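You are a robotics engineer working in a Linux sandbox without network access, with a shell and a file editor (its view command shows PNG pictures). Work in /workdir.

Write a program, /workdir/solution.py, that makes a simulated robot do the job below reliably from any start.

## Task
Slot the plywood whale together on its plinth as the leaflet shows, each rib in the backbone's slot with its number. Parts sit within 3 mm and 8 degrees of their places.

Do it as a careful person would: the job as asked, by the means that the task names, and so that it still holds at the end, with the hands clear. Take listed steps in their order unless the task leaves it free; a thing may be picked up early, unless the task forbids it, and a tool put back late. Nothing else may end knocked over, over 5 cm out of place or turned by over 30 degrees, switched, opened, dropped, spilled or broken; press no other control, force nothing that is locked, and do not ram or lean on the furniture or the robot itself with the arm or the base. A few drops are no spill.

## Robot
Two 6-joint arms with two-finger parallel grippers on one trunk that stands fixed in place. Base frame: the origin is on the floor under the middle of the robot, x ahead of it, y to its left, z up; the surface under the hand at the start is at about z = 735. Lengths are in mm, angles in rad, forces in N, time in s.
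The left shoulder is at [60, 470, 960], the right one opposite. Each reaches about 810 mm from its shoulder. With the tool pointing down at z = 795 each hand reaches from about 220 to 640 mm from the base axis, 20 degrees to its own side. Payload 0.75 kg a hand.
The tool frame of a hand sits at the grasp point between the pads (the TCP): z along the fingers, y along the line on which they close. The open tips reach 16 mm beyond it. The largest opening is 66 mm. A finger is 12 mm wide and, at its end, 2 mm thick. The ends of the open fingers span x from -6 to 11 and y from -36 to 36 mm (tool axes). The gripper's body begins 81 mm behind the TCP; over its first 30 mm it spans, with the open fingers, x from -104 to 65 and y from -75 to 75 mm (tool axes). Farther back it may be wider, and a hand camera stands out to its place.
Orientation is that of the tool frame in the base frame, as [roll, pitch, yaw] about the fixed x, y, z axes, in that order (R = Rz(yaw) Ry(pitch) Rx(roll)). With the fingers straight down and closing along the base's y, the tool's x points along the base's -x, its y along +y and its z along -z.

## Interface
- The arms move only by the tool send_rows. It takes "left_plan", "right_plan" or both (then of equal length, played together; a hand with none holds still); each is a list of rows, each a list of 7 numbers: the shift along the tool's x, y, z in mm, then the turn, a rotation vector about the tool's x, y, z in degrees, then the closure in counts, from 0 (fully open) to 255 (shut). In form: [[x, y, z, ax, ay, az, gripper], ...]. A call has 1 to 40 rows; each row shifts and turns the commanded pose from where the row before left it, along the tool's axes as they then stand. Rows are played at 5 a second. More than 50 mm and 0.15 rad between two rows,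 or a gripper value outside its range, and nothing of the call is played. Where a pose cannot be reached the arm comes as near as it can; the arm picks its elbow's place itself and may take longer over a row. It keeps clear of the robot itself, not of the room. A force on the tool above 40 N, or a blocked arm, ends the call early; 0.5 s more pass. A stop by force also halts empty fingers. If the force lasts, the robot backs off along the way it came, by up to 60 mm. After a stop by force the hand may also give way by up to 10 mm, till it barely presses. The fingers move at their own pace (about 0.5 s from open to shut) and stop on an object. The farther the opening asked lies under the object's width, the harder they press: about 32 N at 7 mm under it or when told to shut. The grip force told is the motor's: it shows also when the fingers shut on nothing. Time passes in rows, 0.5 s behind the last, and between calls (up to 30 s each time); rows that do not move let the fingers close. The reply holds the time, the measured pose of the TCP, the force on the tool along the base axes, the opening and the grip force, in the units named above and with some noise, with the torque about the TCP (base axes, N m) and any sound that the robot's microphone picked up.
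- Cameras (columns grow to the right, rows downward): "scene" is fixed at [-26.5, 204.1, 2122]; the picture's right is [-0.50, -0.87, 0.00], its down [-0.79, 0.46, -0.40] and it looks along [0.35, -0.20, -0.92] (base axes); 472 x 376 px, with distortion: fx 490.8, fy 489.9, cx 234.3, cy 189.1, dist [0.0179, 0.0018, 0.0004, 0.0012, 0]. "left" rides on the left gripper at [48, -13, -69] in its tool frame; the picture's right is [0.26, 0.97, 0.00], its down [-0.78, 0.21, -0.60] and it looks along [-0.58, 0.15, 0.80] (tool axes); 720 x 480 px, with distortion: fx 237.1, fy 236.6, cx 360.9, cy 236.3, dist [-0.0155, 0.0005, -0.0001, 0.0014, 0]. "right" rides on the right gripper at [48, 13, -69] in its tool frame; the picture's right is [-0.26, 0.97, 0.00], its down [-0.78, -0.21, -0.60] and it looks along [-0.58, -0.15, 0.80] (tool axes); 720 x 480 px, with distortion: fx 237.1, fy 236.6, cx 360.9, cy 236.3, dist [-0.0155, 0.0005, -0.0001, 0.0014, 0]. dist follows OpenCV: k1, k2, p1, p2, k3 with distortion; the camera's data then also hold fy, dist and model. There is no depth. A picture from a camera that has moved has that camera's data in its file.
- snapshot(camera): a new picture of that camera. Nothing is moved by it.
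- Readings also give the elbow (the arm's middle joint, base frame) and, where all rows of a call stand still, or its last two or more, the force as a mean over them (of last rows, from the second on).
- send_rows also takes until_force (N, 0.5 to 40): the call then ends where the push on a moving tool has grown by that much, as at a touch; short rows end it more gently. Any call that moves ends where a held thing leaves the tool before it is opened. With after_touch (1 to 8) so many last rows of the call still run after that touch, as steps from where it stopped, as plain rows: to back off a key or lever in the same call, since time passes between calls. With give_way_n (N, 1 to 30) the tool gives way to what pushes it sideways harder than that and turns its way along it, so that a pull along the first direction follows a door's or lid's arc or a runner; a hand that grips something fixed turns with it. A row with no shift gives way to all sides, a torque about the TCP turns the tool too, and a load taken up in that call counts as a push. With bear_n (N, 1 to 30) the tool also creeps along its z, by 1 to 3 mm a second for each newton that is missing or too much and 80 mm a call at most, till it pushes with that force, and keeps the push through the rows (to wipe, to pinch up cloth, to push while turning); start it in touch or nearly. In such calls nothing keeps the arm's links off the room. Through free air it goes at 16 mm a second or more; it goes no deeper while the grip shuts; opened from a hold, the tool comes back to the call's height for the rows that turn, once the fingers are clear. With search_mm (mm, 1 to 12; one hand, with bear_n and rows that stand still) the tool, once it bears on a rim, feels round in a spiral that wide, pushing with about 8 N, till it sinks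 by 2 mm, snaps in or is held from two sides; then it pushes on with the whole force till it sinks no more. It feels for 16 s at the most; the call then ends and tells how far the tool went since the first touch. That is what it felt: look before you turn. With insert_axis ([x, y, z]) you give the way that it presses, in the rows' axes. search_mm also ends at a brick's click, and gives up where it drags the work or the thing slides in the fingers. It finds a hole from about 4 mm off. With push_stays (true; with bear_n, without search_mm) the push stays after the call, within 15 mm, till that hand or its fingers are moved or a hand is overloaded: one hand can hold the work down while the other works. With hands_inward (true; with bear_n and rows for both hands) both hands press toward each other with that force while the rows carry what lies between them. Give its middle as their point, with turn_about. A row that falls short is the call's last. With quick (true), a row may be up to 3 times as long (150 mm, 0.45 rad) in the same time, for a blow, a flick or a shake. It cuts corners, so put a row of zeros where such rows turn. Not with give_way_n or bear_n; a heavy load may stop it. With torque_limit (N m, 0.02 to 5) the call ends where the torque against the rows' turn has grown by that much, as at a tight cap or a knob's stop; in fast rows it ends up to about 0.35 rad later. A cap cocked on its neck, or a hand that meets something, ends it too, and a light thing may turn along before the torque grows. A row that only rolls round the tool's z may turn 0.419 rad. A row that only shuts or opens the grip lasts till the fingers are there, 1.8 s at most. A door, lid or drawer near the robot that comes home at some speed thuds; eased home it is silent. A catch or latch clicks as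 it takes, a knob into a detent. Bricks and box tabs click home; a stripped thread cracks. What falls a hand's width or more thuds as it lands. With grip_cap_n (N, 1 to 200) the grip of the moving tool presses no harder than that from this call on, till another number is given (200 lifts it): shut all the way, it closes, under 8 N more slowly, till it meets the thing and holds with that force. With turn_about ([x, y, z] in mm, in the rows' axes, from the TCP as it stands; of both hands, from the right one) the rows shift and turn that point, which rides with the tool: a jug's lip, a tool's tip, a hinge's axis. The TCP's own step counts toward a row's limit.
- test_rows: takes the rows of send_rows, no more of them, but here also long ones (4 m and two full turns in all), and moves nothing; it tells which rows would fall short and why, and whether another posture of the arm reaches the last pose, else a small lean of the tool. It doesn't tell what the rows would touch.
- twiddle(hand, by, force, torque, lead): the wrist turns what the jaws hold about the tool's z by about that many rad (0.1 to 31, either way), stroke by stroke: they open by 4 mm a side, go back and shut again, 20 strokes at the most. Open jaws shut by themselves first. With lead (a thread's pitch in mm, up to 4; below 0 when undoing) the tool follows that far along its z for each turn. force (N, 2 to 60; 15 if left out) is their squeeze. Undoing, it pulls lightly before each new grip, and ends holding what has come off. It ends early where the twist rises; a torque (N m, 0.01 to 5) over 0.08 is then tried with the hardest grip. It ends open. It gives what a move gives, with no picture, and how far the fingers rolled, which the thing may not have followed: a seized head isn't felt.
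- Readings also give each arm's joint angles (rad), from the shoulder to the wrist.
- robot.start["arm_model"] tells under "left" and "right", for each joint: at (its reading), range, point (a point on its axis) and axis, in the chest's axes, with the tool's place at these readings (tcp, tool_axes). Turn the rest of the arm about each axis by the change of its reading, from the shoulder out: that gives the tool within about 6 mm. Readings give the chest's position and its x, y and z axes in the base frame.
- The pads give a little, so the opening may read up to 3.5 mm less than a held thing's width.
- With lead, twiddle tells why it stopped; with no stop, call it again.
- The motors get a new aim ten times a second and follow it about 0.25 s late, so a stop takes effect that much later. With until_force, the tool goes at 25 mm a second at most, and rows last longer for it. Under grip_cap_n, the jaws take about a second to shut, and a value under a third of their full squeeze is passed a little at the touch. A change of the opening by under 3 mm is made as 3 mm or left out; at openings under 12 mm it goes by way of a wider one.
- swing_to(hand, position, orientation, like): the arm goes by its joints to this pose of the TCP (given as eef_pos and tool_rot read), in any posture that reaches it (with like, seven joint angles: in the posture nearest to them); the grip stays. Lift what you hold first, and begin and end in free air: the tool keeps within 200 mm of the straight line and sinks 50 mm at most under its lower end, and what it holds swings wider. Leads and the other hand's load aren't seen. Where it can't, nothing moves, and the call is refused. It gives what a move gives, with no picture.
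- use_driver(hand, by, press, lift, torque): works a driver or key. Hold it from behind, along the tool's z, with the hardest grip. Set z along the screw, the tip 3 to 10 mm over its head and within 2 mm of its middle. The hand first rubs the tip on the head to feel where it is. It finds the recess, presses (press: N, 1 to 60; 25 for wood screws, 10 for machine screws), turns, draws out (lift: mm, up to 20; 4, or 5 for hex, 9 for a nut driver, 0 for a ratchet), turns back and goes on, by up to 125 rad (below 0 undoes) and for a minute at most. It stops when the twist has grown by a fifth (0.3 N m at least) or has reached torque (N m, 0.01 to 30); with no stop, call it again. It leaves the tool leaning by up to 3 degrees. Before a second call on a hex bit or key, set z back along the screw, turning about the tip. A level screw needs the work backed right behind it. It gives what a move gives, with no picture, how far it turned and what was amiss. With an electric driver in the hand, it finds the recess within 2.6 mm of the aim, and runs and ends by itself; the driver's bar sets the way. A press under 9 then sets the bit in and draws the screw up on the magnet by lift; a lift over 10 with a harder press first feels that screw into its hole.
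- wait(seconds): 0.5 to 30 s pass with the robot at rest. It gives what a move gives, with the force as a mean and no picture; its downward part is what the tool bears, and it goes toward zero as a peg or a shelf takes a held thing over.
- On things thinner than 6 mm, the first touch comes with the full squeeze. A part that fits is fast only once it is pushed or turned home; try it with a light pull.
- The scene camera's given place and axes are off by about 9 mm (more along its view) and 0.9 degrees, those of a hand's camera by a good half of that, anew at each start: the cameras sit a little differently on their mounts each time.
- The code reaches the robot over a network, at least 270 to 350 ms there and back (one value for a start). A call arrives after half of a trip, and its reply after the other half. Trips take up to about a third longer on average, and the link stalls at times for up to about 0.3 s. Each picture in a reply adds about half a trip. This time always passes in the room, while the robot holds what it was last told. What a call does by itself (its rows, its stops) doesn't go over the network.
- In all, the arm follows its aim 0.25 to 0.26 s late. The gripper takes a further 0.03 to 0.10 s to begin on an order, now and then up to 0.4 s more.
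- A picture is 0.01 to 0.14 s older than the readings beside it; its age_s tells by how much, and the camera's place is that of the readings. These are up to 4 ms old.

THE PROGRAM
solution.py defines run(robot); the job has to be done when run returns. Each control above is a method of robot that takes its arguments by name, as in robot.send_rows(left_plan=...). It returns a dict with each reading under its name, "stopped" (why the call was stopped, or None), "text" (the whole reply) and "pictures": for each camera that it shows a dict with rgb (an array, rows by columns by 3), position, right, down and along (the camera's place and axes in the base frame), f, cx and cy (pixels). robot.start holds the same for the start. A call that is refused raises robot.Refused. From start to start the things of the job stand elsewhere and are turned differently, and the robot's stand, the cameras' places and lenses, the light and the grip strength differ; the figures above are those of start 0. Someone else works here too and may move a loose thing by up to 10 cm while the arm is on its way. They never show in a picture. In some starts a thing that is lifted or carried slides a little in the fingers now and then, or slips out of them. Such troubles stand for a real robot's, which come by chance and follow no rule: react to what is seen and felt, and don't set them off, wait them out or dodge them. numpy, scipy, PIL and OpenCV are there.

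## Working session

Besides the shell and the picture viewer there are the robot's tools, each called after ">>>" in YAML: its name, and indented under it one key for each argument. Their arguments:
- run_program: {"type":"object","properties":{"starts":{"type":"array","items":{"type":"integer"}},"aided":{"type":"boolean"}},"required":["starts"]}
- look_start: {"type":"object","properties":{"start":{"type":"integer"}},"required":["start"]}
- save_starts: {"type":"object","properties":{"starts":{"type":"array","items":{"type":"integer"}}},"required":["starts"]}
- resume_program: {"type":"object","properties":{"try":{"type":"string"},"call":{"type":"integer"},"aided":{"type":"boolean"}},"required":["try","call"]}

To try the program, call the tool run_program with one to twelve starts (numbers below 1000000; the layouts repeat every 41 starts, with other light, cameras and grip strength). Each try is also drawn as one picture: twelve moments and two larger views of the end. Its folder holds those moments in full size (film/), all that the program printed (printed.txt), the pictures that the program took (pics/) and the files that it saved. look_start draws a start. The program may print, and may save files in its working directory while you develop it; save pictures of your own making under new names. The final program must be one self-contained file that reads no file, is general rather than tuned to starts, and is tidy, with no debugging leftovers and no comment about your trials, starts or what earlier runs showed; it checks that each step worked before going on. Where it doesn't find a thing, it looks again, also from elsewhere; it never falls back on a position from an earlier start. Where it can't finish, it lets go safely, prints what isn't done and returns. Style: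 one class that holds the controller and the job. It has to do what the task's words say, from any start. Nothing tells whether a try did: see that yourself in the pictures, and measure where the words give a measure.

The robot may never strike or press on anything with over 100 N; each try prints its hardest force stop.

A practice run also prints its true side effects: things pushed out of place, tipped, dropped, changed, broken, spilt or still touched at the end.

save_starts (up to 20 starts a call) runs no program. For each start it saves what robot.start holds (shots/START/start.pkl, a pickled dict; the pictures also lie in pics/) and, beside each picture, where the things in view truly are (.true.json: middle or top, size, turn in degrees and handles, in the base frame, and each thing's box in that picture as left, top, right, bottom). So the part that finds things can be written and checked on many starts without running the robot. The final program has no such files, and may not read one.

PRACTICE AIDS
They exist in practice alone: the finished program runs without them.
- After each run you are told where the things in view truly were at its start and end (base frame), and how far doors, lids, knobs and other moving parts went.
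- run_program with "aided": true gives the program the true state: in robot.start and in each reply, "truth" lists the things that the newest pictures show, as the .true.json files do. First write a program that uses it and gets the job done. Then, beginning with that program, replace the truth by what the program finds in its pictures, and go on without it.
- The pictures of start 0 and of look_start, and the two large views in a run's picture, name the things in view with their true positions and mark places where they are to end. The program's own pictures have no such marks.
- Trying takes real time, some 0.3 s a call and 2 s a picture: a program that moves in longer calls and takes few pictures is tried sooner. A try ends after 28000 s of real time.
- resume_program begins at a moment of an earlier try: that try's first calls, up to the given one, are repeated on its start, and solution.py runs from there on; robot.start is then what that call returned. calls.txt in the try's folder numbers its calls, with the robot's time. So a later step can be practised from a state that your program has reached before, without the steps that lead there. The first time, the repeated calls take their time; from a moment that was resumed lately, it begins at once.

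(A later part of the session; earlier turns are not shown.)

```bash
cd /workdir && cat src/x_log.py; cat ed.py sm.sh lg.sh; grep -n "STEADY\|^SEATS\|^STORES\|^PAD\|^TABLE" -A1 src/b_model.py | head -60; grep -n "^def " src/a_geom.py src/b_model.py src/c_vision.py
```

```text
import pickle, os, re, traceback
np.set_printoptions(precision=2, suppress=True, linewidth=250)
def say(*a): print(*a, file=open('log.txt', 'a'))
def deg(p): t = untwist(p); return np.r_[t[:3], np.degrees(t[3:])]
class Dev(WhaleBuilder):
    n = 0
    def picture(self, camera, tag=''):
        v = super().picture(camera); v.n = self.n; self.n += 1; v.tag = tag; self.last_view = v
        self.dump(v); return v
    def dump(self, v):
        d = dict(vars(v)); d['rgb'] = cv2.imencode('.png', v.rgb.astype('u1'))[1]
        d['where'] = {n: self.where(n) for n in self.nodes}; pass
        pickle.dump(d, open(f'view_{v.n:03d}.pkl', 'wb'))
    def register(self, view, wanted):
        view.before = getattr(view, 'before', None) or (self.remember(), {h: Record(**vars(a)) for h, a in self.arms.items()}, list(wanted))
        before = {n: inv(self.where(view.eye)) @ self.where(n) for n in wanted}
        s = super().register(view, wanted)
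        say('  reg', view.n, view.eye, ' '.join(f'{n.replace(" ", "")}:{s.hit[s.names == n].sum()}/{(s.names == n).sum()}' for n in wanted if (s.names == n).any()),
            'moved', deg(inv(before[wanted[0]]) @ inv(self.where(view.eye)) @ self.where(wanted[0])))
        return s
    def look(self, *a, **k):
        try: return super().look(*a, **k)
        finally: self.dump(self.last_view)
    def steer(self, hand, focus, goal, way, free=True):
        super().steer(hand, focus, goal, way, free)
        e = self.where(hand) @ focus
        print(hand, int(free), *way.round(1), *(e - goal)[:3, 3].round(2), *np.degrees(rotvec(e @ inv(goal))).round(2), file=open('steer.txt', 'a'))
    def take_readings(self, reply):
        self.reply = reply; super().take_readings(reply)
    def play(self, hand, commands, *a, **k):
        try: super().play(hand, commands, *a, **k)
        finally:
            r = self.reply; arm = self.arms[hand]
            say(hand[0], 't', r['t'], 'at', np.round(self.where(hand)[:3, 3], 1), 'lag', np.round(1000 * (joints_for(arm, arm.reading) - joints_for(arm, arm.command))).astype(int),
                'sag', np.round(1000 * arm.habits[:6]).astype(int), 'F', r[hand + '_wrist_force'], 'op', arm.opening, r['stopped'] or '', [l[:200] for l in r['text'].split('\n') if not re.match('(t:|left_|right_|left joints allow|right joints allow|chest|stops so|hardest|stopped|truth)', l)] or '')
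def _trace(name):
    def f(self, *a, **k):
        say(' >', name, *[x for x in a if isinstance(x, (str, int, float)) and not isinstance(x, bool)])
        try: return getattr(WhaleBuilder, name)(self, *a, **k)
        except Trouble as e:
            if not getattr(e, 'said', 0): say('!! TROUBLE in', name, type(e).__name__, e); e.said = 1
            raise
    setattr(Dev, name, f)
for _n in 'advance back_off travel grip let_go pick hand_over steady set_in install draw_in_plinth clear_hands survey_again locate find_part put_down inspect'.split(): _trace(_n)
def run(robot):
    b = Dev(robot)
    try: b.build()
    except Exception as e:
        say(traceback.format_exc()); print('EXC', repr(e))
        for c in ('scene', 'left', 'right'): b.picture(c)
    b.finish()
def sub(f,a,b,n=1):
    f='/workdir/src/'+f; s=open(f).read(); assert s.count(a)>=1,(f,a); open(f,'w').write(s.replace(a,b) if n==0 else s.replace(a,b,n))
def cut(f,a,b,new):
    f='/workdir/src/'+f; s=open(f).read(); i=s.index(a); j=s.index(b,i+1) if b else len(s); open(f,'w').write(s[:i]+new+s[j:])
#!/bin/bash
# sm.sh RUN : one line per part
awk '/^=====/{if(l)print l; n=gsub(/\(.(left|right)/,"&"); s=$0; sub(/ \[.*/,"",s); l=s" x"n; tries=0} /> back_off/{tries++} /^   at/{l=l" "$2} /!!/{l=l" | "$0} /^   placed/{p=$0; gsub(/ +/," ",p); sub(/backbone.*/,"",p); l=l p} /steadying False/{l=l" NOSTEADY"} END{print l}' /workdir/runs/$1/log.txt | cut -c7-${2:-200}
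#!/bin/bash
# lg.sh RUN FROM TO : log between two patterns, compact
awk "/$2/{p=1} p&&/$3/&&!/$2/{exit} p" /workdir/runs/$1/log.txt | sed -E 's/ +/ /g' | cut -c1-${4:-190}
9:TABLE_TOP = 735.0
10-UPRIGHT = turn("x", 90)
--
118:STORES = {name: (rack, move(x, y, 4), RACK_DEPTH) for rack, slots in RACKS.items() for name, (x, y) in slots.items()}
119:STORES["backbone"] = ("rest", move(z=21.5), 14)
120:STORES["fluke"] = ("block", move(z=20.6) @ turn("x", -90), 0)
121-
--
124:SEATS = {"name plate": ("plinth", move(60, -50, 8), (12,)),
125-         "teal wave": ("plinth", move(78, 46.9, 8), (12,)),
--
136:STEADY = {**dict.fromkeys(("rib 1", "rib 2", "rib 3"), ("right", "backbone", (32, 0, 34))),
137-          **dict.fromkeys(("rib 9", "rib 10", "rib 11", "rib 12", "fluke"), ("left", "rib 4", (0, 0, RIB_SIZES[3][1]))),
--
160:PAD = move(2.5, 0, 8)
161-
src/a_geom.py:14:def best_of(entries):
src/a_geom.py:21:def rot(vector):
src/a_geom.py:26:def rotvec(matrix):
src/a_geom.py:30:def pose(shift=(0, 0, 0), rotation=None):
src/a_geom.py:38:def move(x=0.0, y=0.0, z=0.0):
src/a_geom.py:42:def turn(axis, degrees):
src/a_geom.py:46:def inv(p):
src/a_geom.py:50:def twist(six):
src/a_geom.py:55:def untwist(p):
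src/a_geom.py:59:def adjoint(p):
src/a_geom.py:67:def between(a, b, share):
src/a_geom.py:71:def apart(a, b):
src/a_geom.py:76:def apply(p, points):
src/a_geom.py:80:def spread(shift, degrees):
src/a_geom.py:85:def heading(p):
src/a_geom.py:90:def level(p, z):
src/a_geom.py:98:def facing(target, distance, yaw=0.0, pitch=0.0, roll=0.0):
src/a_geom.py:105:def arm_geometry(model, chest):
src/a_geom.py:114:def joint_frames(arm, joints):
src/a_geom.py:125:def tool_at(arm, joints):
src/a_geom.py:129:def wrist_offset(arm, tool):
src/a_geom.py:133:def joints_for(arm, tool):
src/a_geom.py:145:def reach_margin(arm, tool):
src/a_geom.py:153:def raised(arm, tool, height):
src/a_geom.py:161:def joint_axes(arm, joints):
src/a_geom.py:168:def true_tool(arm, reading, errors):
src/a_geom.py:191:def even_draws(count, size):
src/a_geom.py:200:def joint_cases(arm, joints):
src/a_geom.py:208:def come_to_rest(cases, joints, commands):
src/a_geom.py:216:def learn_habits(arm, path, joints):
src/a_geom.py:236:def mesh(points, faces, materials):
src/a_geom.py:249:def edge_points(shape, spacing):
src/a_geom.py:254:def gap(shape, points):
src/a_geom.py:260:def anticlockwise(outline):
src/a_geom.py:265:def loft(low, high, cap, rim, marks=()):
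src/a_geom.py:279:def slab(outline, low, high, cap, rim, marks=(), frame=np.eye(4)):
src/a_geom.py:288:def joined(*shapes):
src/a_geom.py:295:def box(x0, x1, y0, y1, corner=0.0):
src/a_geom.py:302:def mirrored(half):
src/b_model.py:13:def plate(outline, face, rim=BURNT, marks=()):
src/b_model.py:18:def block(x0, x1, y0, y1, z0, z1, material=HIDDEN):
src/b_model.py:22:def bounding_box(shape):
src/b_model.py:26:def mouth(x, y, length, width):
src/b_model.py:30:def notch(x, edge, end):
src/b_model.py:36:def tab(length, depth):
src/b_model.py:48:def rib_outline(number):
src/b_model.py:89:def face_points(name, spacing):
src/b_model.py:96:def rack_mouth(name, x, y):
src/b_model.py:143:def finger(side, material):
src/b_model.py:149:def knuckle(side, reach):
src/b_model.py:163:def jaws(opening, kind):
src/b_model.py:167:def hand_solids(opening, kind="solid"):
src/b_model.py:172:def hand_points(opening):
src/b_model.py:178:def face_anchors(name):
src/b_model.py:192:def face_grasps(name):
src/b_model.py:206:def edge_grasps(name):
src/b_model.py:233:def narrows(name):
src/b_model.py:246:def flat_grasps(name):
src/b_model.py:254:def grasps_of(name, *kinds):
src/c_vision.py:8:def make_view(picture):
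src/c_vision.py:19:def project(view, points):
src/c_vision.py:24:def colours_at(view, pixels):
src/c_vision.py:36:def clip_near(polygon):
src/c_vision.py:46:def render(view, bodies):
src/c_vision.py:91:def edge_samples(view, bodies, wanted, spacing):
src/c_vision.py:132:def tint(colour):
src/c_vision.py:138:def likeness(colour, material, light):
src/c_vision.py:148:def edge_candidates(view, samples, reach, keep=4):
src/c_vision.py:172:def sensitivity(view, samples, frame):
src/c_vision.py:182:def settle(jacobian, offset, score, start, widths):
src/c_vision.py:195:def support(offset, score, shift, width):
src/c_vision.py:199:def best_start(jacobian, offset, score, start, reach):
src/c_vision.py:217:def refine(view, bodies, wanted, slopes, state, reach):
src/c_vision.py:241:def share_met(hits):
src/c_vision.py:246:def flattened(view, plane, half, cell):
src/c_vision.py:254:def template(eye, bodies, plane, half, cell):
src/c_vision.py:268:def vivid(picture):
src/c_vision.py:274:def best_match(view, eye, bodies, middle, span, angles, cell):
src/c_vision.py:292:def grain(shape):
src/c_vision.py:297:def lying_place(view, eye, bodies, name, middle):
```

```bash
cd /workdir && sed -n 118,262p src/b_model.py; sed -n 96,104p src/a_geom.py; sed -n 215,245p src/c_vision.py
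```

```text
STORES = {name: (rack, move(x, y, 4), RACK_DEPTH) for rack, slots in RACKS.items() for name, (x, y) in slots.items()}
STORES["backbone"] = ("rest", move(z=21.5), 14)
STORES["fluke"] = ("block", move(z=20.6) @ turn("x", -90), 0)

# Where each part belongs, in the leaflet's order, and how far above that it meets the mouths of its slots.
ACROSS = turn("z", 90)
SEATS = {"name plate": ("plinth", move(60, -50, 8), (12,)),
         "teal wave": ("plinth", move(78, 46.9, 8), (12,)),
         "blue wave": ("plinth", move(-78, 46.9, 8), (12,)),
         **{leg: ("plinth", move(x, 0, 8) @ ACROSS, (12,)) for leg, x in LEG_SLOTS.items()},
         "backbone": ("plinth", move(z=71.8), (22, 8)),
         **{f"rib {k + 1}": ("backbone", move(x, 0, end - RIB_SLOT_SHARE * size[1]) @ ACROSS,
                             (edge - end + RIB_SLOT_SHARE * size[1], RIB_SLOT_SHARE * size[1], edge - end))
            for k, ((x, edge, end), size) in enumerate(zip(RIB_SLOTS, RIB_SIZES))},
         "fluke": ("backbone", move(190, 0, 55.1) @ turn("z", -90) @ turn("x", -90), (14,)),
         "spout": ("backbone", move(-188.1, 0, 33.6) @ ACROSS, (28.4, 13.4))}

# Parts that would tip the backbone off its legs, the hand that keeps it down meanwhile, and where.
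STEADY = {**dict.fromkeys(("rib 1", "rib 2", "rib 3"), ("right", "backbone", (32, 0, 34))),
          **dict.fromkeys(("rib 9", "rib 10", "rib 11", "rib 12", "fluke"), ("left", "rib 4", (0, 0, RIB_SIZES[3][1]))),
          "spout": ("right", "rib 8", (0, 0, RIB_SIZES[7][1]))}


# ---------------------------------------------------------------- the hand, in the tool's frame

def finger(side, material):
    tip = [(-2.46, 0.05, 16.5), (7.46, 0, 16), (7.46, 1.8, 16), (-2.46, 1.8, 16.5)]
    root = [(-23.1, 5.75, -40), (18.35, 6.2, -40), (18.35, 26.95, -40), (-23.1, 26.95, -40)]
    return loft(*[(np.array(ring) * (1, side, 1))[::side] for ring in (root, tip)], material, material)


def knuckle(side, reach):
    front = [(-20, 3, -22), (16, 3, -22), (16, 13 + reach / 4.5, -22), (-20, 13 + reach / 4.5, -22)]
    back = [(-30, 2, -78), (28, 2, -78), (28, reach, -78), (-30, reach, -78)]
    return loft(*[(np.array(ring) * (1, side, 1))[::side] for ring in (back, front)], HIDDEN, HIDDEN)


# A finger as it is, as it masks the hand camera's view, and as it shows there.
JAWS = {(side, kind): (finger(side, material), knuckle(side, reach)) for side in (1, -1)
        for kind, material, reach in (("solid", HIDDEN, 32), ("mask", HIDDEN, 68), ("shown", BLACK, 68))}
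PALM = [block(-32, 32, -75, 75, -120, -78), block(-106, -30, -28, 28, -158, -88),
        block(30, 66, -26, 26, -100, -58), block(-36, 36, -36, 36, -235, -120)]
PAD = move(2.5, 0, 8)


def jaws(opening, kind):
    return [(shape, move(y=side * opening / 2)) for side in (1, -1) for shape in JAWS[side, kind]]


def hand_solids(opening, kind="solid"):
    return jaws(opening, kind) + [(shape, np.eye(4)) for shape in PALM]


@lru_cache(maxsize=64)
def hand_points(opening):
    return np.vstack([apply(place, edge_points(shape, 8)) for shape, place in hand_solids(opening)])


# ---------------------------------------------------------------- ways to hold a part

def face_anchors(name):
    """Points of a part that the fingers may aim at, each with a cost."""
    if name == "backbone":
        return [((x, 8), ((x + 64) / 25) ** 2) for x in (-64, -40, -88, -16, -112, -136)]
    if "wave" in name:
        return [((x, 22), abs(x) / 50) for x in (0, -47, 47, -60, 60)]
    if name == "name plate":
        return [((x, 20), abs(x) / 50) for x in (0, -30, 30)]
    if name == "fluke":
        return [((x, 4), 1) for x in (-30, 30)]
    height = max(z for _, z in OUTLINES[name])
    return [((0, share * height), cost) for share, cost in ((0.6, 0), (0.4, 0.3))]


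def face_grasps(name):
    """Pad poses in a part's frame with a finger on each face, leaning in the part's plane; the deeper the safer."""
    outline = np.array(OUTLINES[name], "f4")
    hull = cv2.convexHull(outline) if "leg" in name or "rib" in name and name != "rib 3" else outline
    for anchor, cost in face_anchors(name):
        for lean in (0, -15, 15, -30, 30, -45, 45, -60, 60, -75, 75, -105, 105, -135, 135, -160, 160):
            back = np.array([np.sin(np.radians(lean)), np.cos(np.radians(lean))])
            edge = max(far for far in range(-20, 80) if cv2.pointPolygonTest(hull, tuple(anchor + far * back), False) >= 0)
            for depth, more in ((19, 0), (14, 0.5), (9, 1.5), (5.5, 3), (2, 5.5)):
                x, z = anchor + (edge - depth) * back
                if cv2.pointPolygonTest(outline, tuple((x, z) - 6 * back), False) >= 0:
                    yield move(x, 0, z) @ turn("y", lean) @ DOWN, 6.0, 22.0, cost + more + min(abs(lean) / 35, 3) ** 2


def edge_grasps(name):
    """Pad poses in a part's frame with a finger on each of two opposite edges, tilted out of its plane."""
    if name == "fluke":
        for tilt in (0, -20, 20, -40, 40):
            for cant in (0, -6, 6, -12, 12):
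                sin, cos = np.sin(np.radians(cant)), np.cos(np.radians(cant))
                pad = move(z=-1.6) @ turn("x", -90 - cant) @ turn("y", tilt) @ move(z=abs(17.7 * abs(sin) - 3 * cos) - 5.5)
                yield pad, 35.4 * cos + 6 * abs(sin), 12.0, (tilt / 35) ** 2 + (cant / 8) ** 2
        return
    if name == "backbone":
        for x in (-52, -76, -28, -100, -4, -124):
            for tilt in (-25, 25, -36, 36, -45, 45, -54, 54, -63, 63):
                pad = move(x, 0, 25.5) @ turn("x", tilt) @ move(z=8.3) @ ACROSS @ DOWN
                yield pad, 41.7, 2.2, 5.5 + ((x + 64) / 25) ** 2 + (tilt / 45) ** 2
        return
    if "leg" in name:
        holds = [(0, 76, 27.1, 14, 4), (0, 68, 27.4, 14, 3)]
    elif "rib" in name and name != "rib 3":
        width, height = RIB_SIZES[int(name[4:]) - 1]
        holds = [(0, 0.47 * height + up, width, min(12, 66 - width), 5 + abs(up - 1) / 3) for up in (1, 4, -6)]
    else:
        holds = []
    for x, z, width, slack, cost in holds:
        for tilt in (0, -12, 12, -24, 24, -36, 36, -50, 50, -70, 70):
            yield move(x, 0, z) @ turn("x", tilt) @ ACROSS @ DOWN, width, slack, cost + (tilt / 35) ** 2


def narrows(name):
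    """Where a part that lies flat is taken across: a point, the direction in degrees, and the width there."""
    if "rib" in name:
        width, height = RIB_SIZES[int(name[4:]) - 1]
        return [(0, 47 if name == "rib 3" else 0.47 * height, 0, width)]
    return {"plate": [(x, 17, 90, 34) for x in (0, -22, 22)],
            "wave": [(0, 18, 90, 36), (-23.3, 13, 90, 26), (23.3, 13, 90, 26)],
            "leg": [(0, 45, 0, 29.6), (0, 76, 0, 27.2)],
            "backbone": [(x, 17, 90, 34) for x in (-64, -40, -16, -112)],
            "fluke": [(0, -1.6, 90, 35.4)],
            "spout": [(0, 16, 0, 23), (0, 31, 0, 19.5)]}[name.split()[-1]]


def flat_grasps(name):
    """Pad poses in a part's frame with the fingertips beside two edges, down at the face that it lies on."""
    for (x, z, across, width), face, tilt in product(narrows(name), (-90, 90), (0, -20, 20, -35, 35)):
        back = 8.3 + (5 * abs(np.sin(np.radians(tilt))) - 2.7) / np.cos(np.radians(tilt))
        pad = move(x, 0, z) @ turn("y", across) @ turn("x", face) @ ACROSS @ turn("y", tilt) @ move(z=-back)
        yield pad, width, min(14, 66 - width), 14 + (tilt / 20) ** 2


def grasps_of(name, *kinds):
    """Each way to hold a part: the tool's pose in its frame, the width held, the room to open beyond that,
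    and whether the fingers must come and go along their own length."""
    for kind in kinds:
        axial = kind is flat_grasps or kind is edge_grasps and name in ("backbone", "fluke")
        for (pad, width, slack, cost), flip in product(kind(name), (0, 180)):
            tool = pad @ turn("z", flip) @ inv(PAD)
            if min(gap(shape, apply(inv(tool @ place), EDGE_POINTS[name])) for shape, place in hand_solids(width + 2)) > -0.3:
                yield Record(tool=tool, width=width, slack=slack, cost=cost, axial=axial)


def facing(target, distance, yaw=0.0, pitch=0.0, roll=0.0):
    """Tool pose that points at the target from a distance: straight down unless pitched or rolled."""
    return move(*target) @ turn("z", yaw) @ turn("y", -pitch) @ turn("x", roll) @ DOWN @ move(z=-distance)


# ---------------------------------------------------------------- arm kinematics



def refine(view, bodies, wanted, slopes, state, reach):
    """One round of laying the wanted bodies' edges on the picture's, looking at most `reach` px aside.

    slopes[k] tells how body k twists with each of the unknowns, which now stand at `state`.
    """
    samples = edge_samples(view, bodies, wanted, 4 if reach < 8 else 6)
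    samples.state, samples.info, samples.hit, samples.reach = state, np.eye(len(state)), np.zeros(0, bool), 3
    if not len(samples.spot):
        return samples
    jacobian = np.zeros((len(samples.spot), len(state)))
    for k in wanted:
        jacobian[samples.body == k] = sensitivity(view, samples, bodies[k][1])[samples.body == k] @ slopes[k]
    reach = samples.reach = int(min(reach, 5 + 3.5 * np.percentile(np.linalg.norm(jacobian, axis=1), 90)))
    offset, score = edge_candidates(view, samples, reach, 4 + reach // 12)
    if reach >= 8:
        samples.state = best_start(jacobian, offset, score, state, reach)
    else:
        widths = (2.5, 2, 1.5, 1.2, 1, 1, 0.8, 0.8) if reach > 3 else (1.2, 1, 0.8, 0.7, 0.6, 0.6)
        samples.state, samples.info = settle(jacobian, offset, score, state, widths)
    samples.shift = jacobian @ (samples.state - state)
    samples.hit = support(offset, score, samples.shift, 1.0) > 0.12
    return samples


def share_met(hits):
    """What share of the edge samples was met; a few alone tell little either way."""
    return (hits.sum() + 4) / (len(hits) + 6)
```

```bash
cd /workdir && ./sm.sh 033_start99 230; ./sm.sh 033_start87 230; ./sm.sh 033_start92 260
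```

```text
name plate x1 | !! TROUBLE in grip Trouble the name plate is not where it was
name plate x1 16 5 1 placed [-0.07 0.04 0.95 -0.38 -0.39 -0.12]  | !! TROUBLE in grip Trouble the name plate is not where it was
teal wave x1 16 5 1 placed [ 0.12 0.05 0.44 -0.1 0.73 0.19] 
blue wave x1 16 5 1 placed [ 0.19 0.01 -0.52 0.33 0.29 -0.12] 
front leg x1 16 5 1 placed [ 0.21 0.12 -0.18 -0.08 -0.1 0.06] 
hind leg x4 16 5 1 placed [ 0.09 0.07 -0.81 0.08 0.15 0.09] 
backbone x1 26 12 1 placed [ 0.16 0.11 -0.17 -0.48 -0.29 -0.22] 
rib 1 x1 52 35 21 10 1 placed [-0.05 -0.05 -0.44 -0.01 -0.01 -0.01] 
rib 2 x1 55 38 21 10 1 placed [-0.03 -0.01 -0.23 0.17 0.11 -0.11] 
rib 3 x1 58 41 21 10 1 placed [-0.09 0.04 -1.01 -0.26 0.21 -0.12] 
rib 4 x1 59 42 21 10 1 placed [ 0.09 -0.19 -0.67 -0.02 0.33 -0.26] 
rib 5 x1 58 41 21 10 1 placed [ 0.06 -0.1 0.16 -0.17 -0.22 0. ] 
rib 6 x1 56 40 21 10 1 placed [ 0.12 -0.01 -0.48 -0.19 0.4 0.05] 
rib 7 x4 54 38 21 10 1 placed [-0.08 0. -0.37 -0.21 -0.49 -0.01] 
rib 8 x4 | !! TROUBLE in grip Trouble the fingers have missed the rib 8
rib 8 x3 52 35 21 10 1 placed [-0.01 -0. 0.02 0.14 -0.09 -0.01] 
rib 9 x2 NOSTEADY 49 32 21 10 1 placed [-0.03 -0. -0.09 0.12 -0.17 0. ] 
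rib 10 x2 NOSTEADY 43 29 18 7 1 placed [-0.01 0.01 -0.2 -0.25 -0.08 0.01] 
rib 11 x2 NOSTEADY 39 26 16 6 1 placed [-0. 0. -0. 0. 0. 0.] 
rib 12 x1 35 24 15 4 1 placed [-0.07 -0.02 0.05 0.33 -0.17 0.03] 
fluke x1 18 7 1 placed [-0.03 -0.03 -0.41 -0.02 0.22 0.19] 
spout x1 32 17 6 1 placed [ 0.09 0.05 -0.81 0.1 0.63 -0.13] 
name plate x1 16 5 1 placed [ 0.04 0.02 -0.19 -0.24 -0.09 0.05] 
teal wave x1 16 5 1 placed [ 0.06 0.12 -0.11 0.16 -0.27 0.33] 
blue wave x1 16 5 1 placed [ 0.05 0.02 -0. -0.18 0.45 0.03] 
front leg x1 16 5 1 placed [-0.07 0.03 -0.55 0.1 -0.14 0.09] 
hind leg x1 | !! TROUBLE in travel Trouble the right arm stopped short: stopped in row 30 (right hand): the held thing left the tool; the commanded pose is now the measured one
hind leg x2 16 5 1 placed [ 0.02 -0.01 -0.31 -0.15 0.07 -0.02] 
backbone x1 26 12 1 placed [ 0.42 0.2 -0.04 -0.2 -0.27 -0.12] 
rib 1 x1 52 35 21 10 1 placed [-0.1 0.14 -0.36 -0.02 -0.05 -0.16] 
rib 2 x1 55 38 21 10 1 placed [0.1 0.05 0.03 0.06 0.28 0.04] 
rib 3 x1 58 41 21 10 1 placed [ 0.2 0.01 -0.36 0.24 -0.11 0.04] 
rib 4 x1 59 42 21 10 1 placed [ 0.02 0.04 -0.47 0.22 0.09 -0.19] 
rib 5 x1 58 41 21 10 1 placed [-0.02 -0.02 -0.79 0.11 -0.12 0.21] 
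rib 6 x1 56 40 21 10 1 placed [ 0.02 0.16 -0.51 -0.1 -0.11 0.12] 
rib 7 x3 54 38 21 10 1 placed [ 0. 0.01 -0.08 -0. -0.04 -0.24] 
rib 8 x1 52 35 35 52 35 35 52 35 35 52 35 35 | !! TROUBLE in set_in Trouble the rib 8 does not go into its seat
rib 8 x3 52 35 21 10 1 placed [-0.02 0.04 -0.14 0.09 -0.08 0. ] 
rib 9 x1 49 32 21 10 1 placed [-0.09 -0.02 -0.06 0.17 -0.48 0.01] 
rib 10 x1 43 29 18 7 1 placed [ 0.02 -0.01 0.05 0.11 0.12 0.06] 
rib 11 x1 39 26 16 6 1 placed [ 0.06 -0.07 0.11 0.16 0.25 -0.02] 
rib 12 x1 35 24 15 4 1 placed [-0.15 -0.03 -0.52 0.02 -0.13 0.02] 
fluke x1 18 7 1 placed [-0.06 0.1 -0.17 -0.01 0.59 0.1 ] 
spout x1 32 17 6 1 placed [-0.04 -0.02 -0.46 0.28 0.05 -0.11] 
name plate x1 16 5 1 placed [ 0. 0.02 -0.02 -0.27 0.08 -0.03] 
teal wave x1 | !! TROUBLE in grip Trouble the teal wave is not where it was
teal wave x1 16 5 1 placed [-0.05 0.01 0.4 0.04 0.01 0.01] 
blue wave x1 16 5 1 placed [ 0.27 0.04 -0.02 -0.28 0.55 0.05] 
front leg x1 16 5 1 placed [-0.17 -0.12 -0.33 0.11 -0.09 -0.07] 
hind leg x1 16 5 1 placed [ 0.11 0.03 -0.14 -0.04 -0.08 0.11] 
backbone x1 26 12 1 placed [ 0.38 0.06 0.16 -0.19 0.02 0.03] 
rib 1 x1 52 35 21 10 1 placed [ 0.08 -0.06 -0.44 0.15 0.1 0.01] 
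rib 2 x1 55 38 21 10 1 placed [-0.03 0. -0.2 -0.02 -0.18 0.05] 
rib 3 x1 58 41 21 10 1 placed [ 0.2 -0.12 -0.46 -0.15 -0.1 -0.14] 
rib 4 x1 59 42 21 21 59 42 21 21 59 42 21 21 59 42 21 21 | !! TROUBLE in set_in Trouble the rib 4 does not go into its seat
rib 4 x1 59 42 21 21 59 42 21 21 59 42 21 21 59 42 21 21 | !! TROUBLE in set_in Trouble the rib 4 does not go into its seat
rib 4 x1 59 42 21 21 59 42 21 21 59 42 42 59 42 21 21 | !! TROUBLE in set_in Trouble the rib 4 does not go into its seat
rib 4 x1 59 42 21 21 59 42 21 21 59 42 21 21 59 42 21 21 | !! TROUBLE in set_in Trouble the rib 4 does not go into its seat
rib 4 x1 59 42 21 21 59 42 21 21 59 42 21 21 59 42 21 21 | !! TROUBLE in set_in Trouble the rib 4 does not go into its seat
rib 4 x1 59 42 21 21 59 42 21 21 59 42 21 21 59 42 42 | !! TROUBLE in set_in Trouble the rib 4 does not go into its seat
```

```bash
cd /workdir && ./lg.sh 033_start99 "===== name plate" "TROUBLE" 200 | grep -v "^[lr] t" | tail -22; echo ------; awk '/TROUBLE in grip/{c++} c==1' runs/033_start99/log.txt | grep -v "^[lr] t" | sed -E 's/ +/ /g' | tail -14 | cut -c1-200; echo -----; ./lg.sh 033_start92 "===== teal wave" "TROUBLE" 200 | grep -v "^[lr] t" | tail -16
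```

```text
===== name plate [('right', array([ 37.07, 0. , 27.07, -166.3 , -0. , 68.88]), 6.0)]
 > pick right name plate
 > travel right 20.0
 > grip right name plate
 reg 21 right camera nameplate:8/64 rightrack:78/118 tealwave:61/67 rib10:111/113 rib12:35/39 rib11:39/40 rib9:62/64 rib7:3/3 rib8:56/62 hindleg:38/41 moved [-1.1 0.5 0.07 0.07 0.12 -0.01]
 reg 21 right camera nameplate:8/64 rightrack:78/118 tealwave:61/67 rib10:111/113 rib12:35/39 rib11:39/40 rib9:62/64 rib7:3/3 rib8:56/62 hindleg:38/41 moved [-1.11 0.5 0.07 0.04 0.1 -0.03]
 reg 21 right camera nameplate:23/54 rightrack:78/118 tealwave:61/67 rib10:111/113 rib12:35/39 rib11:38/39 rib9:62/64 rib7:3/3 rib8:57/62 hindleg:38/41 moved [-1.32 0.75 0.24 -3.27 -0.16 -0.35]
 shares nameplate:0.17/64 rightrack:0.66/118
------
 reg 34 right camera nameplate:57/62 plinth:259/259 moved [ 0.06 0.17 1.07 -0.33 -0.4 -0.1 ]
 shares
 placed [-0.07 0.04 0.95 -0.38 -0.39 -0.12] backbone [ 23.87 155.45 -50.18 -0.77 0.01 1.92]
 > draw_in_plinth
 > travel right
 > travel left 17.0
 > grip left name plate
 reg 35 left camera nameplate:44/53 plinth:227/228 moved [-5.5 3.58 -0.47 -0.03 0.17 0.4 ]
 shares
 > advance left 15
 reg 36 left camera nameplate:16/68 plinth:225/226 moved [-0.05 -0.05 -0.2 -0.02 -0.14 0.06]
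 reg 36 left camera nameplate:16/68 plinth:230/231 moved [-0.09 -0.09 -0.04 -0.01 -0.16 0.07]
 reg 36 left camera nameplate:22/73 plinth:239/241 moved [ 0.08 -0.05 2.09 -0.65 -3.3 0.83]
 shares nameplate:0.27/68
-----
 shares tealwave:0.38/81
 > advance right 15
 reg 33 right camera tealwave:22/72 rightrack:124/127 rib10:33/36 rib12:55/57 rib11:31/41 rib9:85/90 rib7:1/3 rib8:73/85 hindleg:3/4 moved [-0.04 0.06 0.15 0. -0.02 0.1 ]
 reg 33 right camera tealwave:22/71 rightrack:124/127 rib10:33/37 rib12:55/57 rib11:31/41 rib9:85/91 rib7:1/3 rib8:73/85 hindleg:3/3 moved [-0.03 0.05 0.15 -0.07 -0.03 0.13]
 reg 33 right camera tealwave:20/71 rightrack:123/126 rib10:34/39 rib12:54/56 rib11:31/42 rib9:86/92 rib7:1/3 rib8:73/85 hindleg:3/3 moved [ 0.05 0.05 0.15 -0.14 0.03 0.2 ]
 shares tealwave:0.33/72
 > advance right 7
 reg 34 right camera tealwave:21/78 rightrack:118/123 rib10:36/39 rib12:50/53 rib11:23/25 rib9:81/85 rib8:18/30 moved [-0.05 -0. -0.08 -0.02 0.01 0.01]
 reg 34 right camera tealwave:21/77 rightrack:115/120 rib10:37/40 rib12:49/52 rib11:24/26 rib9:81/85 rib8:17/27 moved [-0.04 -0.01 -0.09 -0.06 0.02 0.01]
 reg 34 right camera tealwave:22/78 rightrack:115/120 rib10:37/40 rib12:50/53 rib11:24/26 rib9:81/85 rib8:17/27 moved [-0.02 0. -0.08 -0.05 0.03 0.01]
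 shares tealwave:0.30/78
 > advance right 4
 reg 35 right camera tealwave:20/83 rightrack:127/131 rib10:38/40 rib12:46/49 rib11:5/5 rib9:89/94 rib8:0/8 moved [-0.02 -0.06 -0.09 -0.04 -0.02 0.02]
 reg 35 right camera tealwave:20/83 rightrack:127/131 rib10:38/40 rib12:46/49 rib11:5/6 rib9:87/92 rib8:1/8 moved [ 0. -0.06 -0.1 -0.06 -0.05 0.02]
 reg 35 right camera tealwave:21/85 rightrack:127/131 rib10:38/40 rib12:45/48 rib11:5/6 rib9:87/92 rib8:1/8 moved [ 0.03 -0.08 -0.1 -0.1 -0.09 0.02]
 shares tealwave:0.27/83
```

```bash
cd /workdir && cat vw.py mv.py zm.py | head -70
```

```text
"""python vw.py RUN N N N ... : model edges over dumped views -> v/w.png"""
from dev import *
def over(v,zoom=1,only=None,plain=False):
    eye=inv(v.where[v.eye]); names=[n for n in v.where if n in SHAPES and n not in('leaflet','trunk')]
    bodies=[(SHAPES[n],eye@v.where[n]) for n in names]; k=len(bodies)
    for h in HANDS: bodies+=[(s,eye@v.where[h]@p) for s,p in (jaws(v.opening[h],"mask") if h in v.eye else hand_solids(v.opening[h]))]
    s=edge_samples(v,bodies,range(k),3)
    if plain: s.pixel=s.pixel[:0]
    im=draw(v,s,zoom,flip='scene' not in v.eye); cv2.putText(im,str(v.n),(6,22),0,.7,(255,255,0),2); return im
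if __name__=='__main__':
    a=sys.argv[2:]; z=1
    if a[0][0]=='z': z=float(a.pop(0)[1:])
    ims=[over(LV(sys.argv[1],int(n.rstrip('p'))),z,plain=n.endswith('p')) for n in a]
    h,w=max(i.shape[0] for i in ims),max(i.shape[1] for i in ims)
    ims=[cv2.copyMakeBorder(i,0,h-i.shape[0],0,w-i.shape[1],0) for i in ims]
    save('w',tile(ims,min(len(ims),2)))
"""python mv.py RUN:N[p] ... : views from several runs"""
from vw import *
ims=[over(LV(a.split(':')[0],int(a.split(':')[1].rstrip('p'))),1,plain=a.endswith('p')) for a in sys.argv[1:]]
h,w=max(i.shape[0] for i in ims),max(i.shape[1] for i in ims)
save('w',tile([cv2.copyMakeBorder(i,0,h-i.shape[0],0,w-i.shape[1],0) for i in ims],2))
"""python zm.py RUN NAME N... : zoom on a part with all its model edges before (red) and after (green) the look"""
from dev import *
def place_in(mem,name):
    n=mem[1][name]; return (place_in(mem,n.parent) if n.parent else np.eye(4))@n.place
def crop(v,name,Z=4,half=(70,70),extra=()):
    after=inv(v.where[v.eye])@v.where[name]; places=[(after,(0,255,0))]
    if hasattr(v,'before'): places.insert(0,(inv(place_in(v.before[0],v.eye))@place_in(v.before[0],name),(255,0,0)))
    places+=list(extra)
    c=project(v,apply(places[0][0],SHAPES[name].points)); c=(c.min(0)+c.max(0))/2
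    x,y=np.meshgrid(np.arange(-half[0]*Z,half[0]*Z)/-Z+c[0],np.arange(-half[1]*Z,half[1]*Z)/-Z+c[1])
    im=np.ascontiguousarray((255*(colours_at(v,np.dstack([x,y]))/255)**.6).astype('u1'))
    for p,col in places:
        px=(project(v,apply(p,edge_points(SHAPES[name],2.5)))-c)*-Z+np.array(half)*Z
        for q in px: cv2.circle(im,tuple(int(round(t)) for t in q),1,col,-1)
    cv2.putText(im,str(v.n),(6,22),0,.7,(255,255,0),2); return im
if __name__=='__main__':
    save('w',tile([crop(LV(sys.argv[1],int(n)),sys.argv[2],half=(55,70)) for n in sys.argv[3:]],3))
```

```bash
cd /workdir && export OMP_NUM_THREADS=1 && python mv.py 033_start99:21 033_start99:21p 033_start99:36 033_start99:36p 033_start92:34 033_start92:34p
```

```text
(no output)
```

View /workdir/v/w.png

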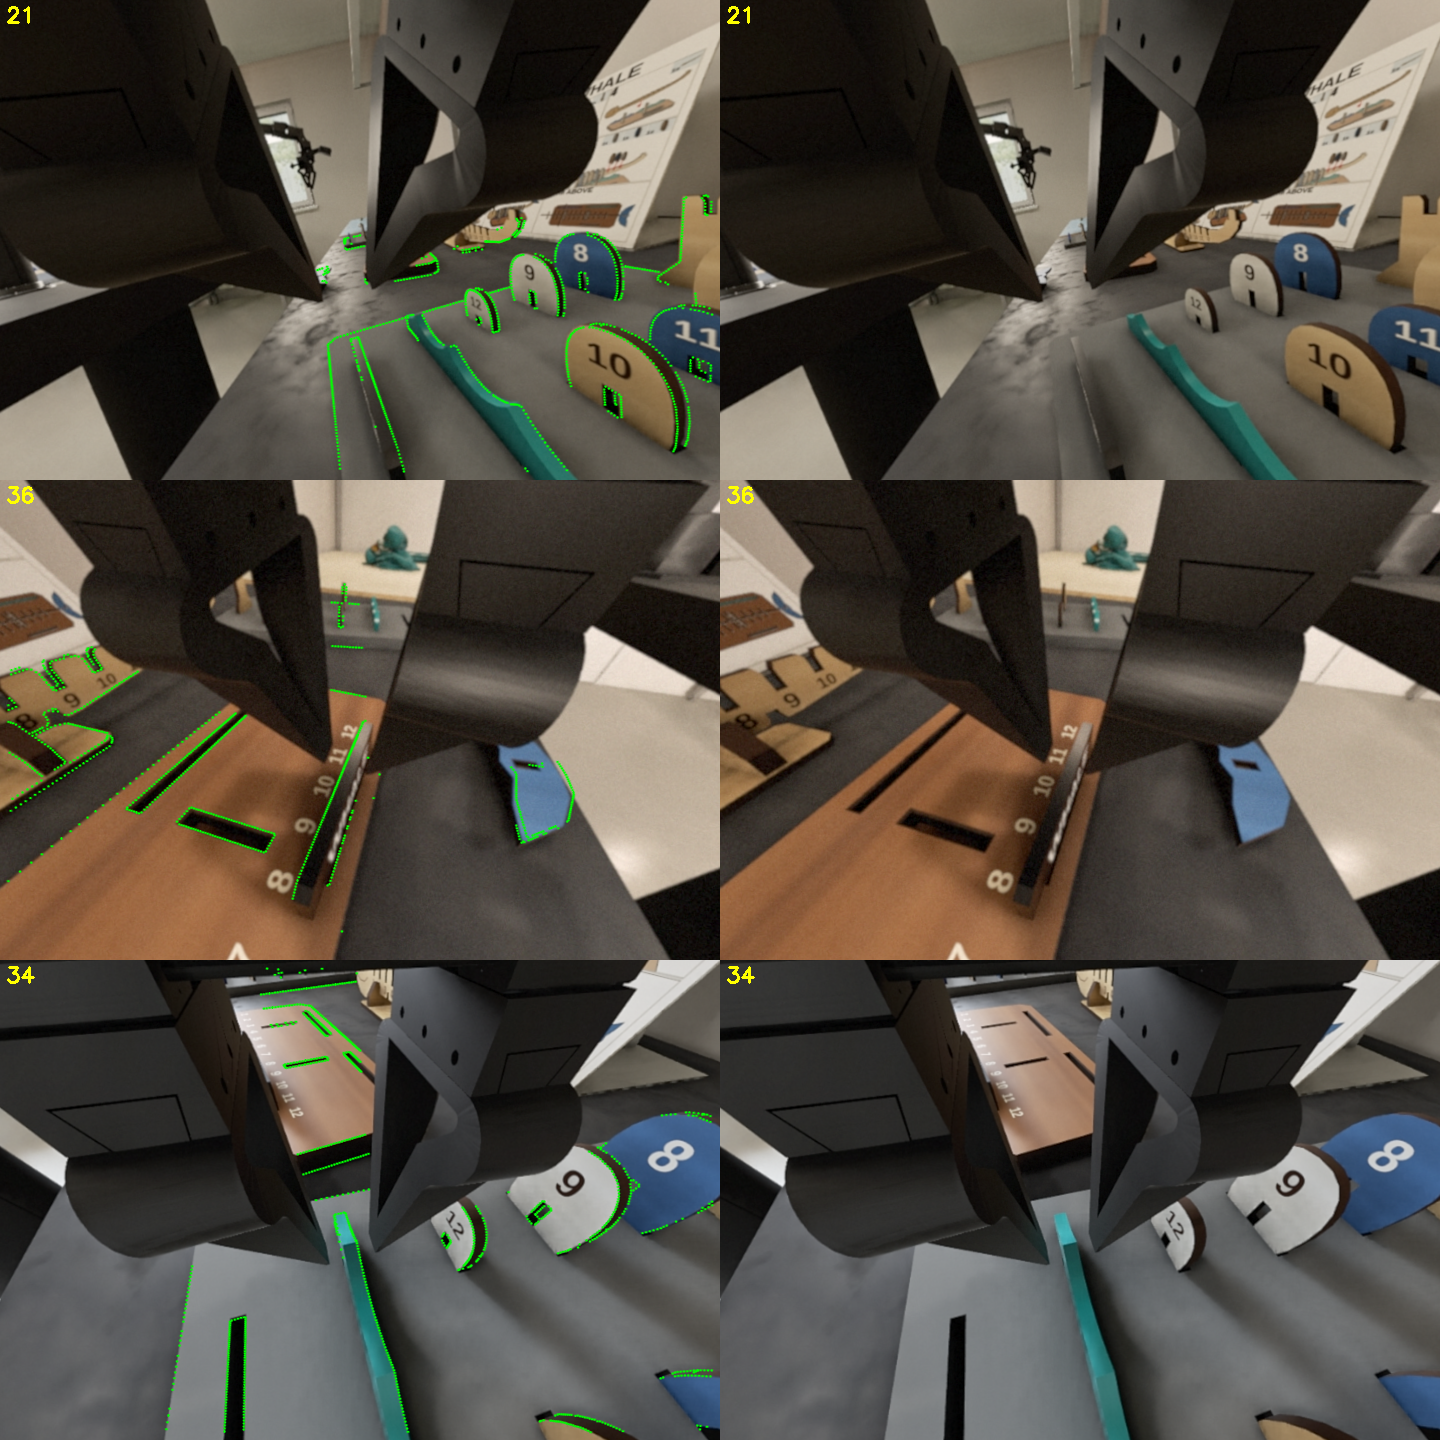

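```bash
cd /workdir && sed -n 1,7p src/c_vision.py; sed -n 91,171p src/c_vision.py; sed -n 1,12p src/b_model.py; grep -n "SHAPES" src/b_model.py | head; sed -n 58,88p src/b_model.py | cut -c1-170
```

```text
# ---------------------------------------------------------------- pictures

NEAR = 12.0
GRAZING = 0.25


def edge_samples(view, bodies, wanted, spacing):
    """Points on the visible edges of the wanted bodies, with the materials on either side."""
    drawn = render(view, bodies)
    found = []
    for index in wanted:
        shape, place = bodies[index]
        points = apply(place, shape.points)
        a, b = points[shape.edges[:, 0]], points[shape.edges[:, 1]]
        depth = np.maximum(np.minimum(a[:, 2], b[:, 2]), 50)
        counts = np.clip(np.round(np.linalg.norm(b - a, axis=1) * view.focal[0] / depth / spacing), 1, 90)
        counts = counts.astype(int)
        edge = np.repeat(np.arange(len(a)), counts)
        share = (np.arange(len(edge)) - np.repeat(np.cumsum(counts) - counts, counts) + 0.5) / counts[edge]
        along = (b - a)[edge]
        spot = a[edge] + along * share[:, None]
        pixel = project(view, spot)
        tangent = project(view, spot + 1e-3 * along) - pixel
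        length = np.linalg.norm(tangent, axis=1) + 1e-12
        normal = tangent[:, ::-1] * (1, -1) / length[:, None]
        keep = (spot[:, 2] > NEAR) & (pixel > 7).all(1) & (pixel < view.size - 8).all(1) & (length > 2e-3)
        keep &= (length * 1e3 / counts[edge] > 0.4 * spacing) | (np.arange(len(edge)) % 2 == 0)
        edge, spot, pixel, normal = edge[keep], spot[keep], pixel[keep], normal[keep]
        beside = np.round(pixel[:, None] + normal[:, None] * np.array([-2.8, -1.6, 1.6, 2.8])[:, None]).astype(int)
        faces = drawn.face_at[beside[..., 1], beside[..., 0]]
        material = drawn.materials[faces]
        own = shape.edge_faces[edge] + drawn.starts[index]
        keep = (faces[:, 1:3, None] == own[:, None]).any((1, 2))
        near = np.einsum("nkj,nj->nk", drawn.planes[faces[:, 1:3]], np.c_[pixel, np.ones(len(pixel))])
        keep &= (near * spot[:, 2:] < 1.004).all(1)
        keep &= (material[:, 0] == material[:, 1]) & (material[:, 2] == material[:, 3])
        keep &= (material[:, 1] != material[:, 2]) & (material != HIDDEN).all(1)
        found.append((spot[keep], pixel[keep], normal[keep], material[keep, 1:3],
                      drawn.shades[faces[keep, 1:3]], np.full(keep.sum(), index)))
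    spot, pixel, normal, sides, shades, body = [np.concatenate(column) for column in zip(*found)]
    first, second = np.moveaxis(PALETTE[sides] * shades[..., None], 1, 0)
    size = np.linalg.norm(second - first, axis=1) + 1e-6
    sure = np.clip(size / (0.3 * np.linalg.norm(first + second, axis=1)) - 0.3, 0, 1) * (sides != UNKNOWN).all(1)
    return Record(spot=spot, pixel=pixel, normal=normal, sides=sides, shades=shades, body=body,
                  step=(second - first) / size[:, None], sure=sure)


def tint(colour):
    """Hue of a colour, drawn toward grey where it is too dark to tell."""
    logs = np.log(colour + 14.0)
    return np.stack([logs[..., 0] - logs[..., 1], logs[..., 2] - logs[..., 1]], -1)


def likeness(colour, material, light):
    """How well colours fit a material (0 to 1), whatever the shade that it lies in."""
    expected = PALETTE[material]
    ratio = (colour.sum(-1) + 6) / (expected.sum(-1) + 6)
    shade = np.clip(ratio, 0.3 * light, 1.7)
    miss = ((tint(colour) - tint(expected * shade[..., None])) ** 2).sum(-1) / 0.2 ** 2
    miss = miss + (np.log(ratio / shade) / 0.3) ** 2
    return np.where(material == UNKNOWN, 0.6, np.exp(-0.5 * miss))


def edge_candidates(view, samples, reach, keep=4):
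    """The best few colour steps on each sample's normal: their offsets (px) and scores."""
    steps = np.arange(-reach - 3, reach + 4)
    line = samples.pixel[:, None] + samples.normal[:, None] * steps[:, None]
    across = samples.normal[:, None, ::-1] * (1, -1)
    profile = sum(colours_at(view, line + across * k) for k in (-1, 0, 1)) / 3
    before, after = profile[:, :-4], profile[:, 4:]
    slope = profile[:, 3:-1] - profile[:, 1:-3]
    size = np.linalg.norm(slope, axis=-1)
    agree = np.einsum("ntc,nc->nt", slope, samples.step) / (size + 1e-6)
    sure = samples.sure[:, None]
    agree = (1 - sure) * (0.8 + 0.2 * agree) + sure * np.clip(0.35 + 0.9 * agree, 0, 1)
    contrast = size / (7 + 0.08 * np.linalg.norm(before + after, axis=-1) / 2)
    score = contrast ** 2 / (1 + contrast ** 2) * agree
    for side, colour in enumerate((before, after)):
        score *= 0.2 + 0.8 * likeness(colour, samples.sides[:, side, None], samples.shades[:, side, None])
    low, mid, high = size[:, :-2], size[:, 1:-1], size[:, 2:]
    score = np.where((mid >= low) & (mid > high), score[:, 1:-1], 0)
    offset = steps[3:-3] + 0.5 * (high - low) / np.maximum(2 * mid - low - high, 1e-6)
    best = np.argsort(-score, 1)[:, :keep]
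    score = np.take_along_axis(score, best, 1)
    return np.where(score > 0, np.take_along_axis(offset, best, 1), 0), score




# ---------------------------------------------------------------- the kit, as measured (mm)

UNKNOWN, HIDDEN, BLACK, PLY, BURNT, BLUE, WHITE, CHERRY, GREY, SEA, TEAL, SKY, TABLE, INK, GLOSS = range(15)
PALETTE = np.array([(90, 90, 90), (12, 12, 12), (14, 13, 12), (175, 140, 90), (62, 40, 28), (52, 82, 120),
                    (175, 165, 152), (170, 115, 76), (116, 108, 100), (42, 68, 145), (32, 122, 112),
                    (88, 122, 168), (66, 60, 56), (30, 20, 14), (40, 38, 36)], float)
TABLE_TOP = 735.0
UPRIGHT = turn("x", 90)


97:    points = edge_points(SHAPES[name], 0.5)
101:SHAPES = {name: plate(outline, *LOOKS[name]) for name, outline in OUTLINES.items()}
102:SHAPES.update({rack: slab(box(-92, 92, -158, 158, 8), 0, 16.3, GREY, GREY,
105:SHAPES["plinth"] = slab(box(-165, 165, -63, 63, 14), 0, 20, CHERRY, BURNT,
108:SHAPES["rest"] = joined(slab(box(-158.2, 42.2, -24.2, 24.2, 5.4), 0, 5.5, PLY, BURNT),
110:SHAPES["block"] = block(-32, 32, -11, 11, 0, 17.6)
111:SHAPES["leaflet"] = slab(box(-280, 280, 0, 304), -100, 0, HIDDEN, HIDDEN, (), turn("x", 60))
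112:SHAPES["trunk"] = block(-200, 178, -600, 600, -300, -130)
114:EDGE_POINTS = {name: edge_points(shape, 8 if name in CONVEX else 3) for name, shape in SHAPES.items()}
WAVE = mirrored(tab(100, TAB_DEPTH) + [(70, TAB_DEPTH)] + [
    (70 - k * 70 / 12, (25.2, 26.1, 28, 31.2, 36)[min(k % 8, 8 - k % 8)]) for k in range(13)])
NAME_PLATE = mirrored(tab(70, TAB_DEPTH) + [(48, TAB_DEPTH), (48, 30), (44, 34)])
LEG = mirrored(tab(44, TAB_DEPTH) + [(28, TAB_DEPTH), (28, 18), (15.1, 34.2), (13.2, 86)] + notch(0, 86, 72.3)[:2:-1])
SPOUT = mirrored(notch(0, 0, 14)[3:] + [(11.5, 0), (11.5, 22.6), (7.6, 34), (13, 43.3), (22.1, 39.8), (25.2, 48.2),
                                        (17.1, 57.2), (7.2, 54.4), (0, 64.2)])
FLUKE = mirrored([(0, -19.3), (8.9, -18.8), (22, -16.1), (41, -3.2), (53.9, 22), (32.1, 19.2), (13, 12.3), (0, 16.1)])
BACKBONE = ([(-155, 0), (-158, -8.2), (-170, -16.2), (-190, -18.2), (-212, -15.2), (-229, -5.3), (-236.3, 10),
             (-238.5, 29.3), (-230.5, 48.9), (-214.7, 60)] + notch(-188.1, 62, 48)
            + [(-170, 62), (-161, 52), (-157, 36)] + [point for slot in RIB_SLOTS for point in notch(*slot)]
            + [(140, 32), (164.8, 40.2), (176, 52.1), (182.8, 52.1), (182.8, 63.5), (184.6, 66), (195.4, 66),
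               (197.2, 63.5), (197.2, 52.1), (204.2, 52.1), (197.6, 39.2), (177.8, 24.7), (149, 14.5), (45, 0)]
            + notch(32, 0, 7.8)[::-1] + notch(-88, 0, 7.8)[::-1])
EYE = [(-184.6 + 4 * np.cos(a), 26 + 4 * np.sin(a)) for a in np.arange(12) * np.pi / 6]

OUTLINES = {"name plate": NAME_PLATE, "teal wave": WAVE, "blue wave": WAVE, "front leg": LEG, "hind leg": LEG,
            "backbone": BACKBONE, **{f"rib {k}": rib_outline(k) for k in range(1, 13)}, "fluke": FLUKE, "spout": SPOUT}
LOOKS = {"name plate": (GLOSS, GLOSS), "teal wave": (TEAL, TEAL), "blue wave": (SEA, SEA), "front leg": (PLY,),
         "hind leg": (PLY,), "backbone": (PLY, BURNT, [(EYE, INK)]), "spout": (WHITE,),
         "fluke": (SKY, BURNT, [mouth(0, 0, 7.8, 15.8)]),
         **{f"rib {k + 1}": ((PLY, BLUE, WHITE)[k % 3],) for k in range(12)}}
RACKS = {"left rack": {"blue wave": (0, -135), "rib 1": (46, -81), "spout": (-46, -81), "rib 2": (46, -27),
                       "rib 6": (-46, -27), "rib 3": (0, 27), "rib 4": (46, 81), "rib 5": (-46, 81),
                       "front leg": (0, 135)},
         "right rack": {"name plate": (0, -135), "teal wave": (0, -81), "rib 10": (46, -27), "rib 12": (-46, -27),
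                        "rib 11": (46, 27), "rib 9": (-46, 27), "rib 7": (46, 81), "rib 8": (-46, 81),
                        "hind leg": (0, 135)}}
RACK_DEPTH = 12.5
BRACKET = mirrored([(21.9, 5.5), (21.9, 19.2), (12.2, 35.3)])
```

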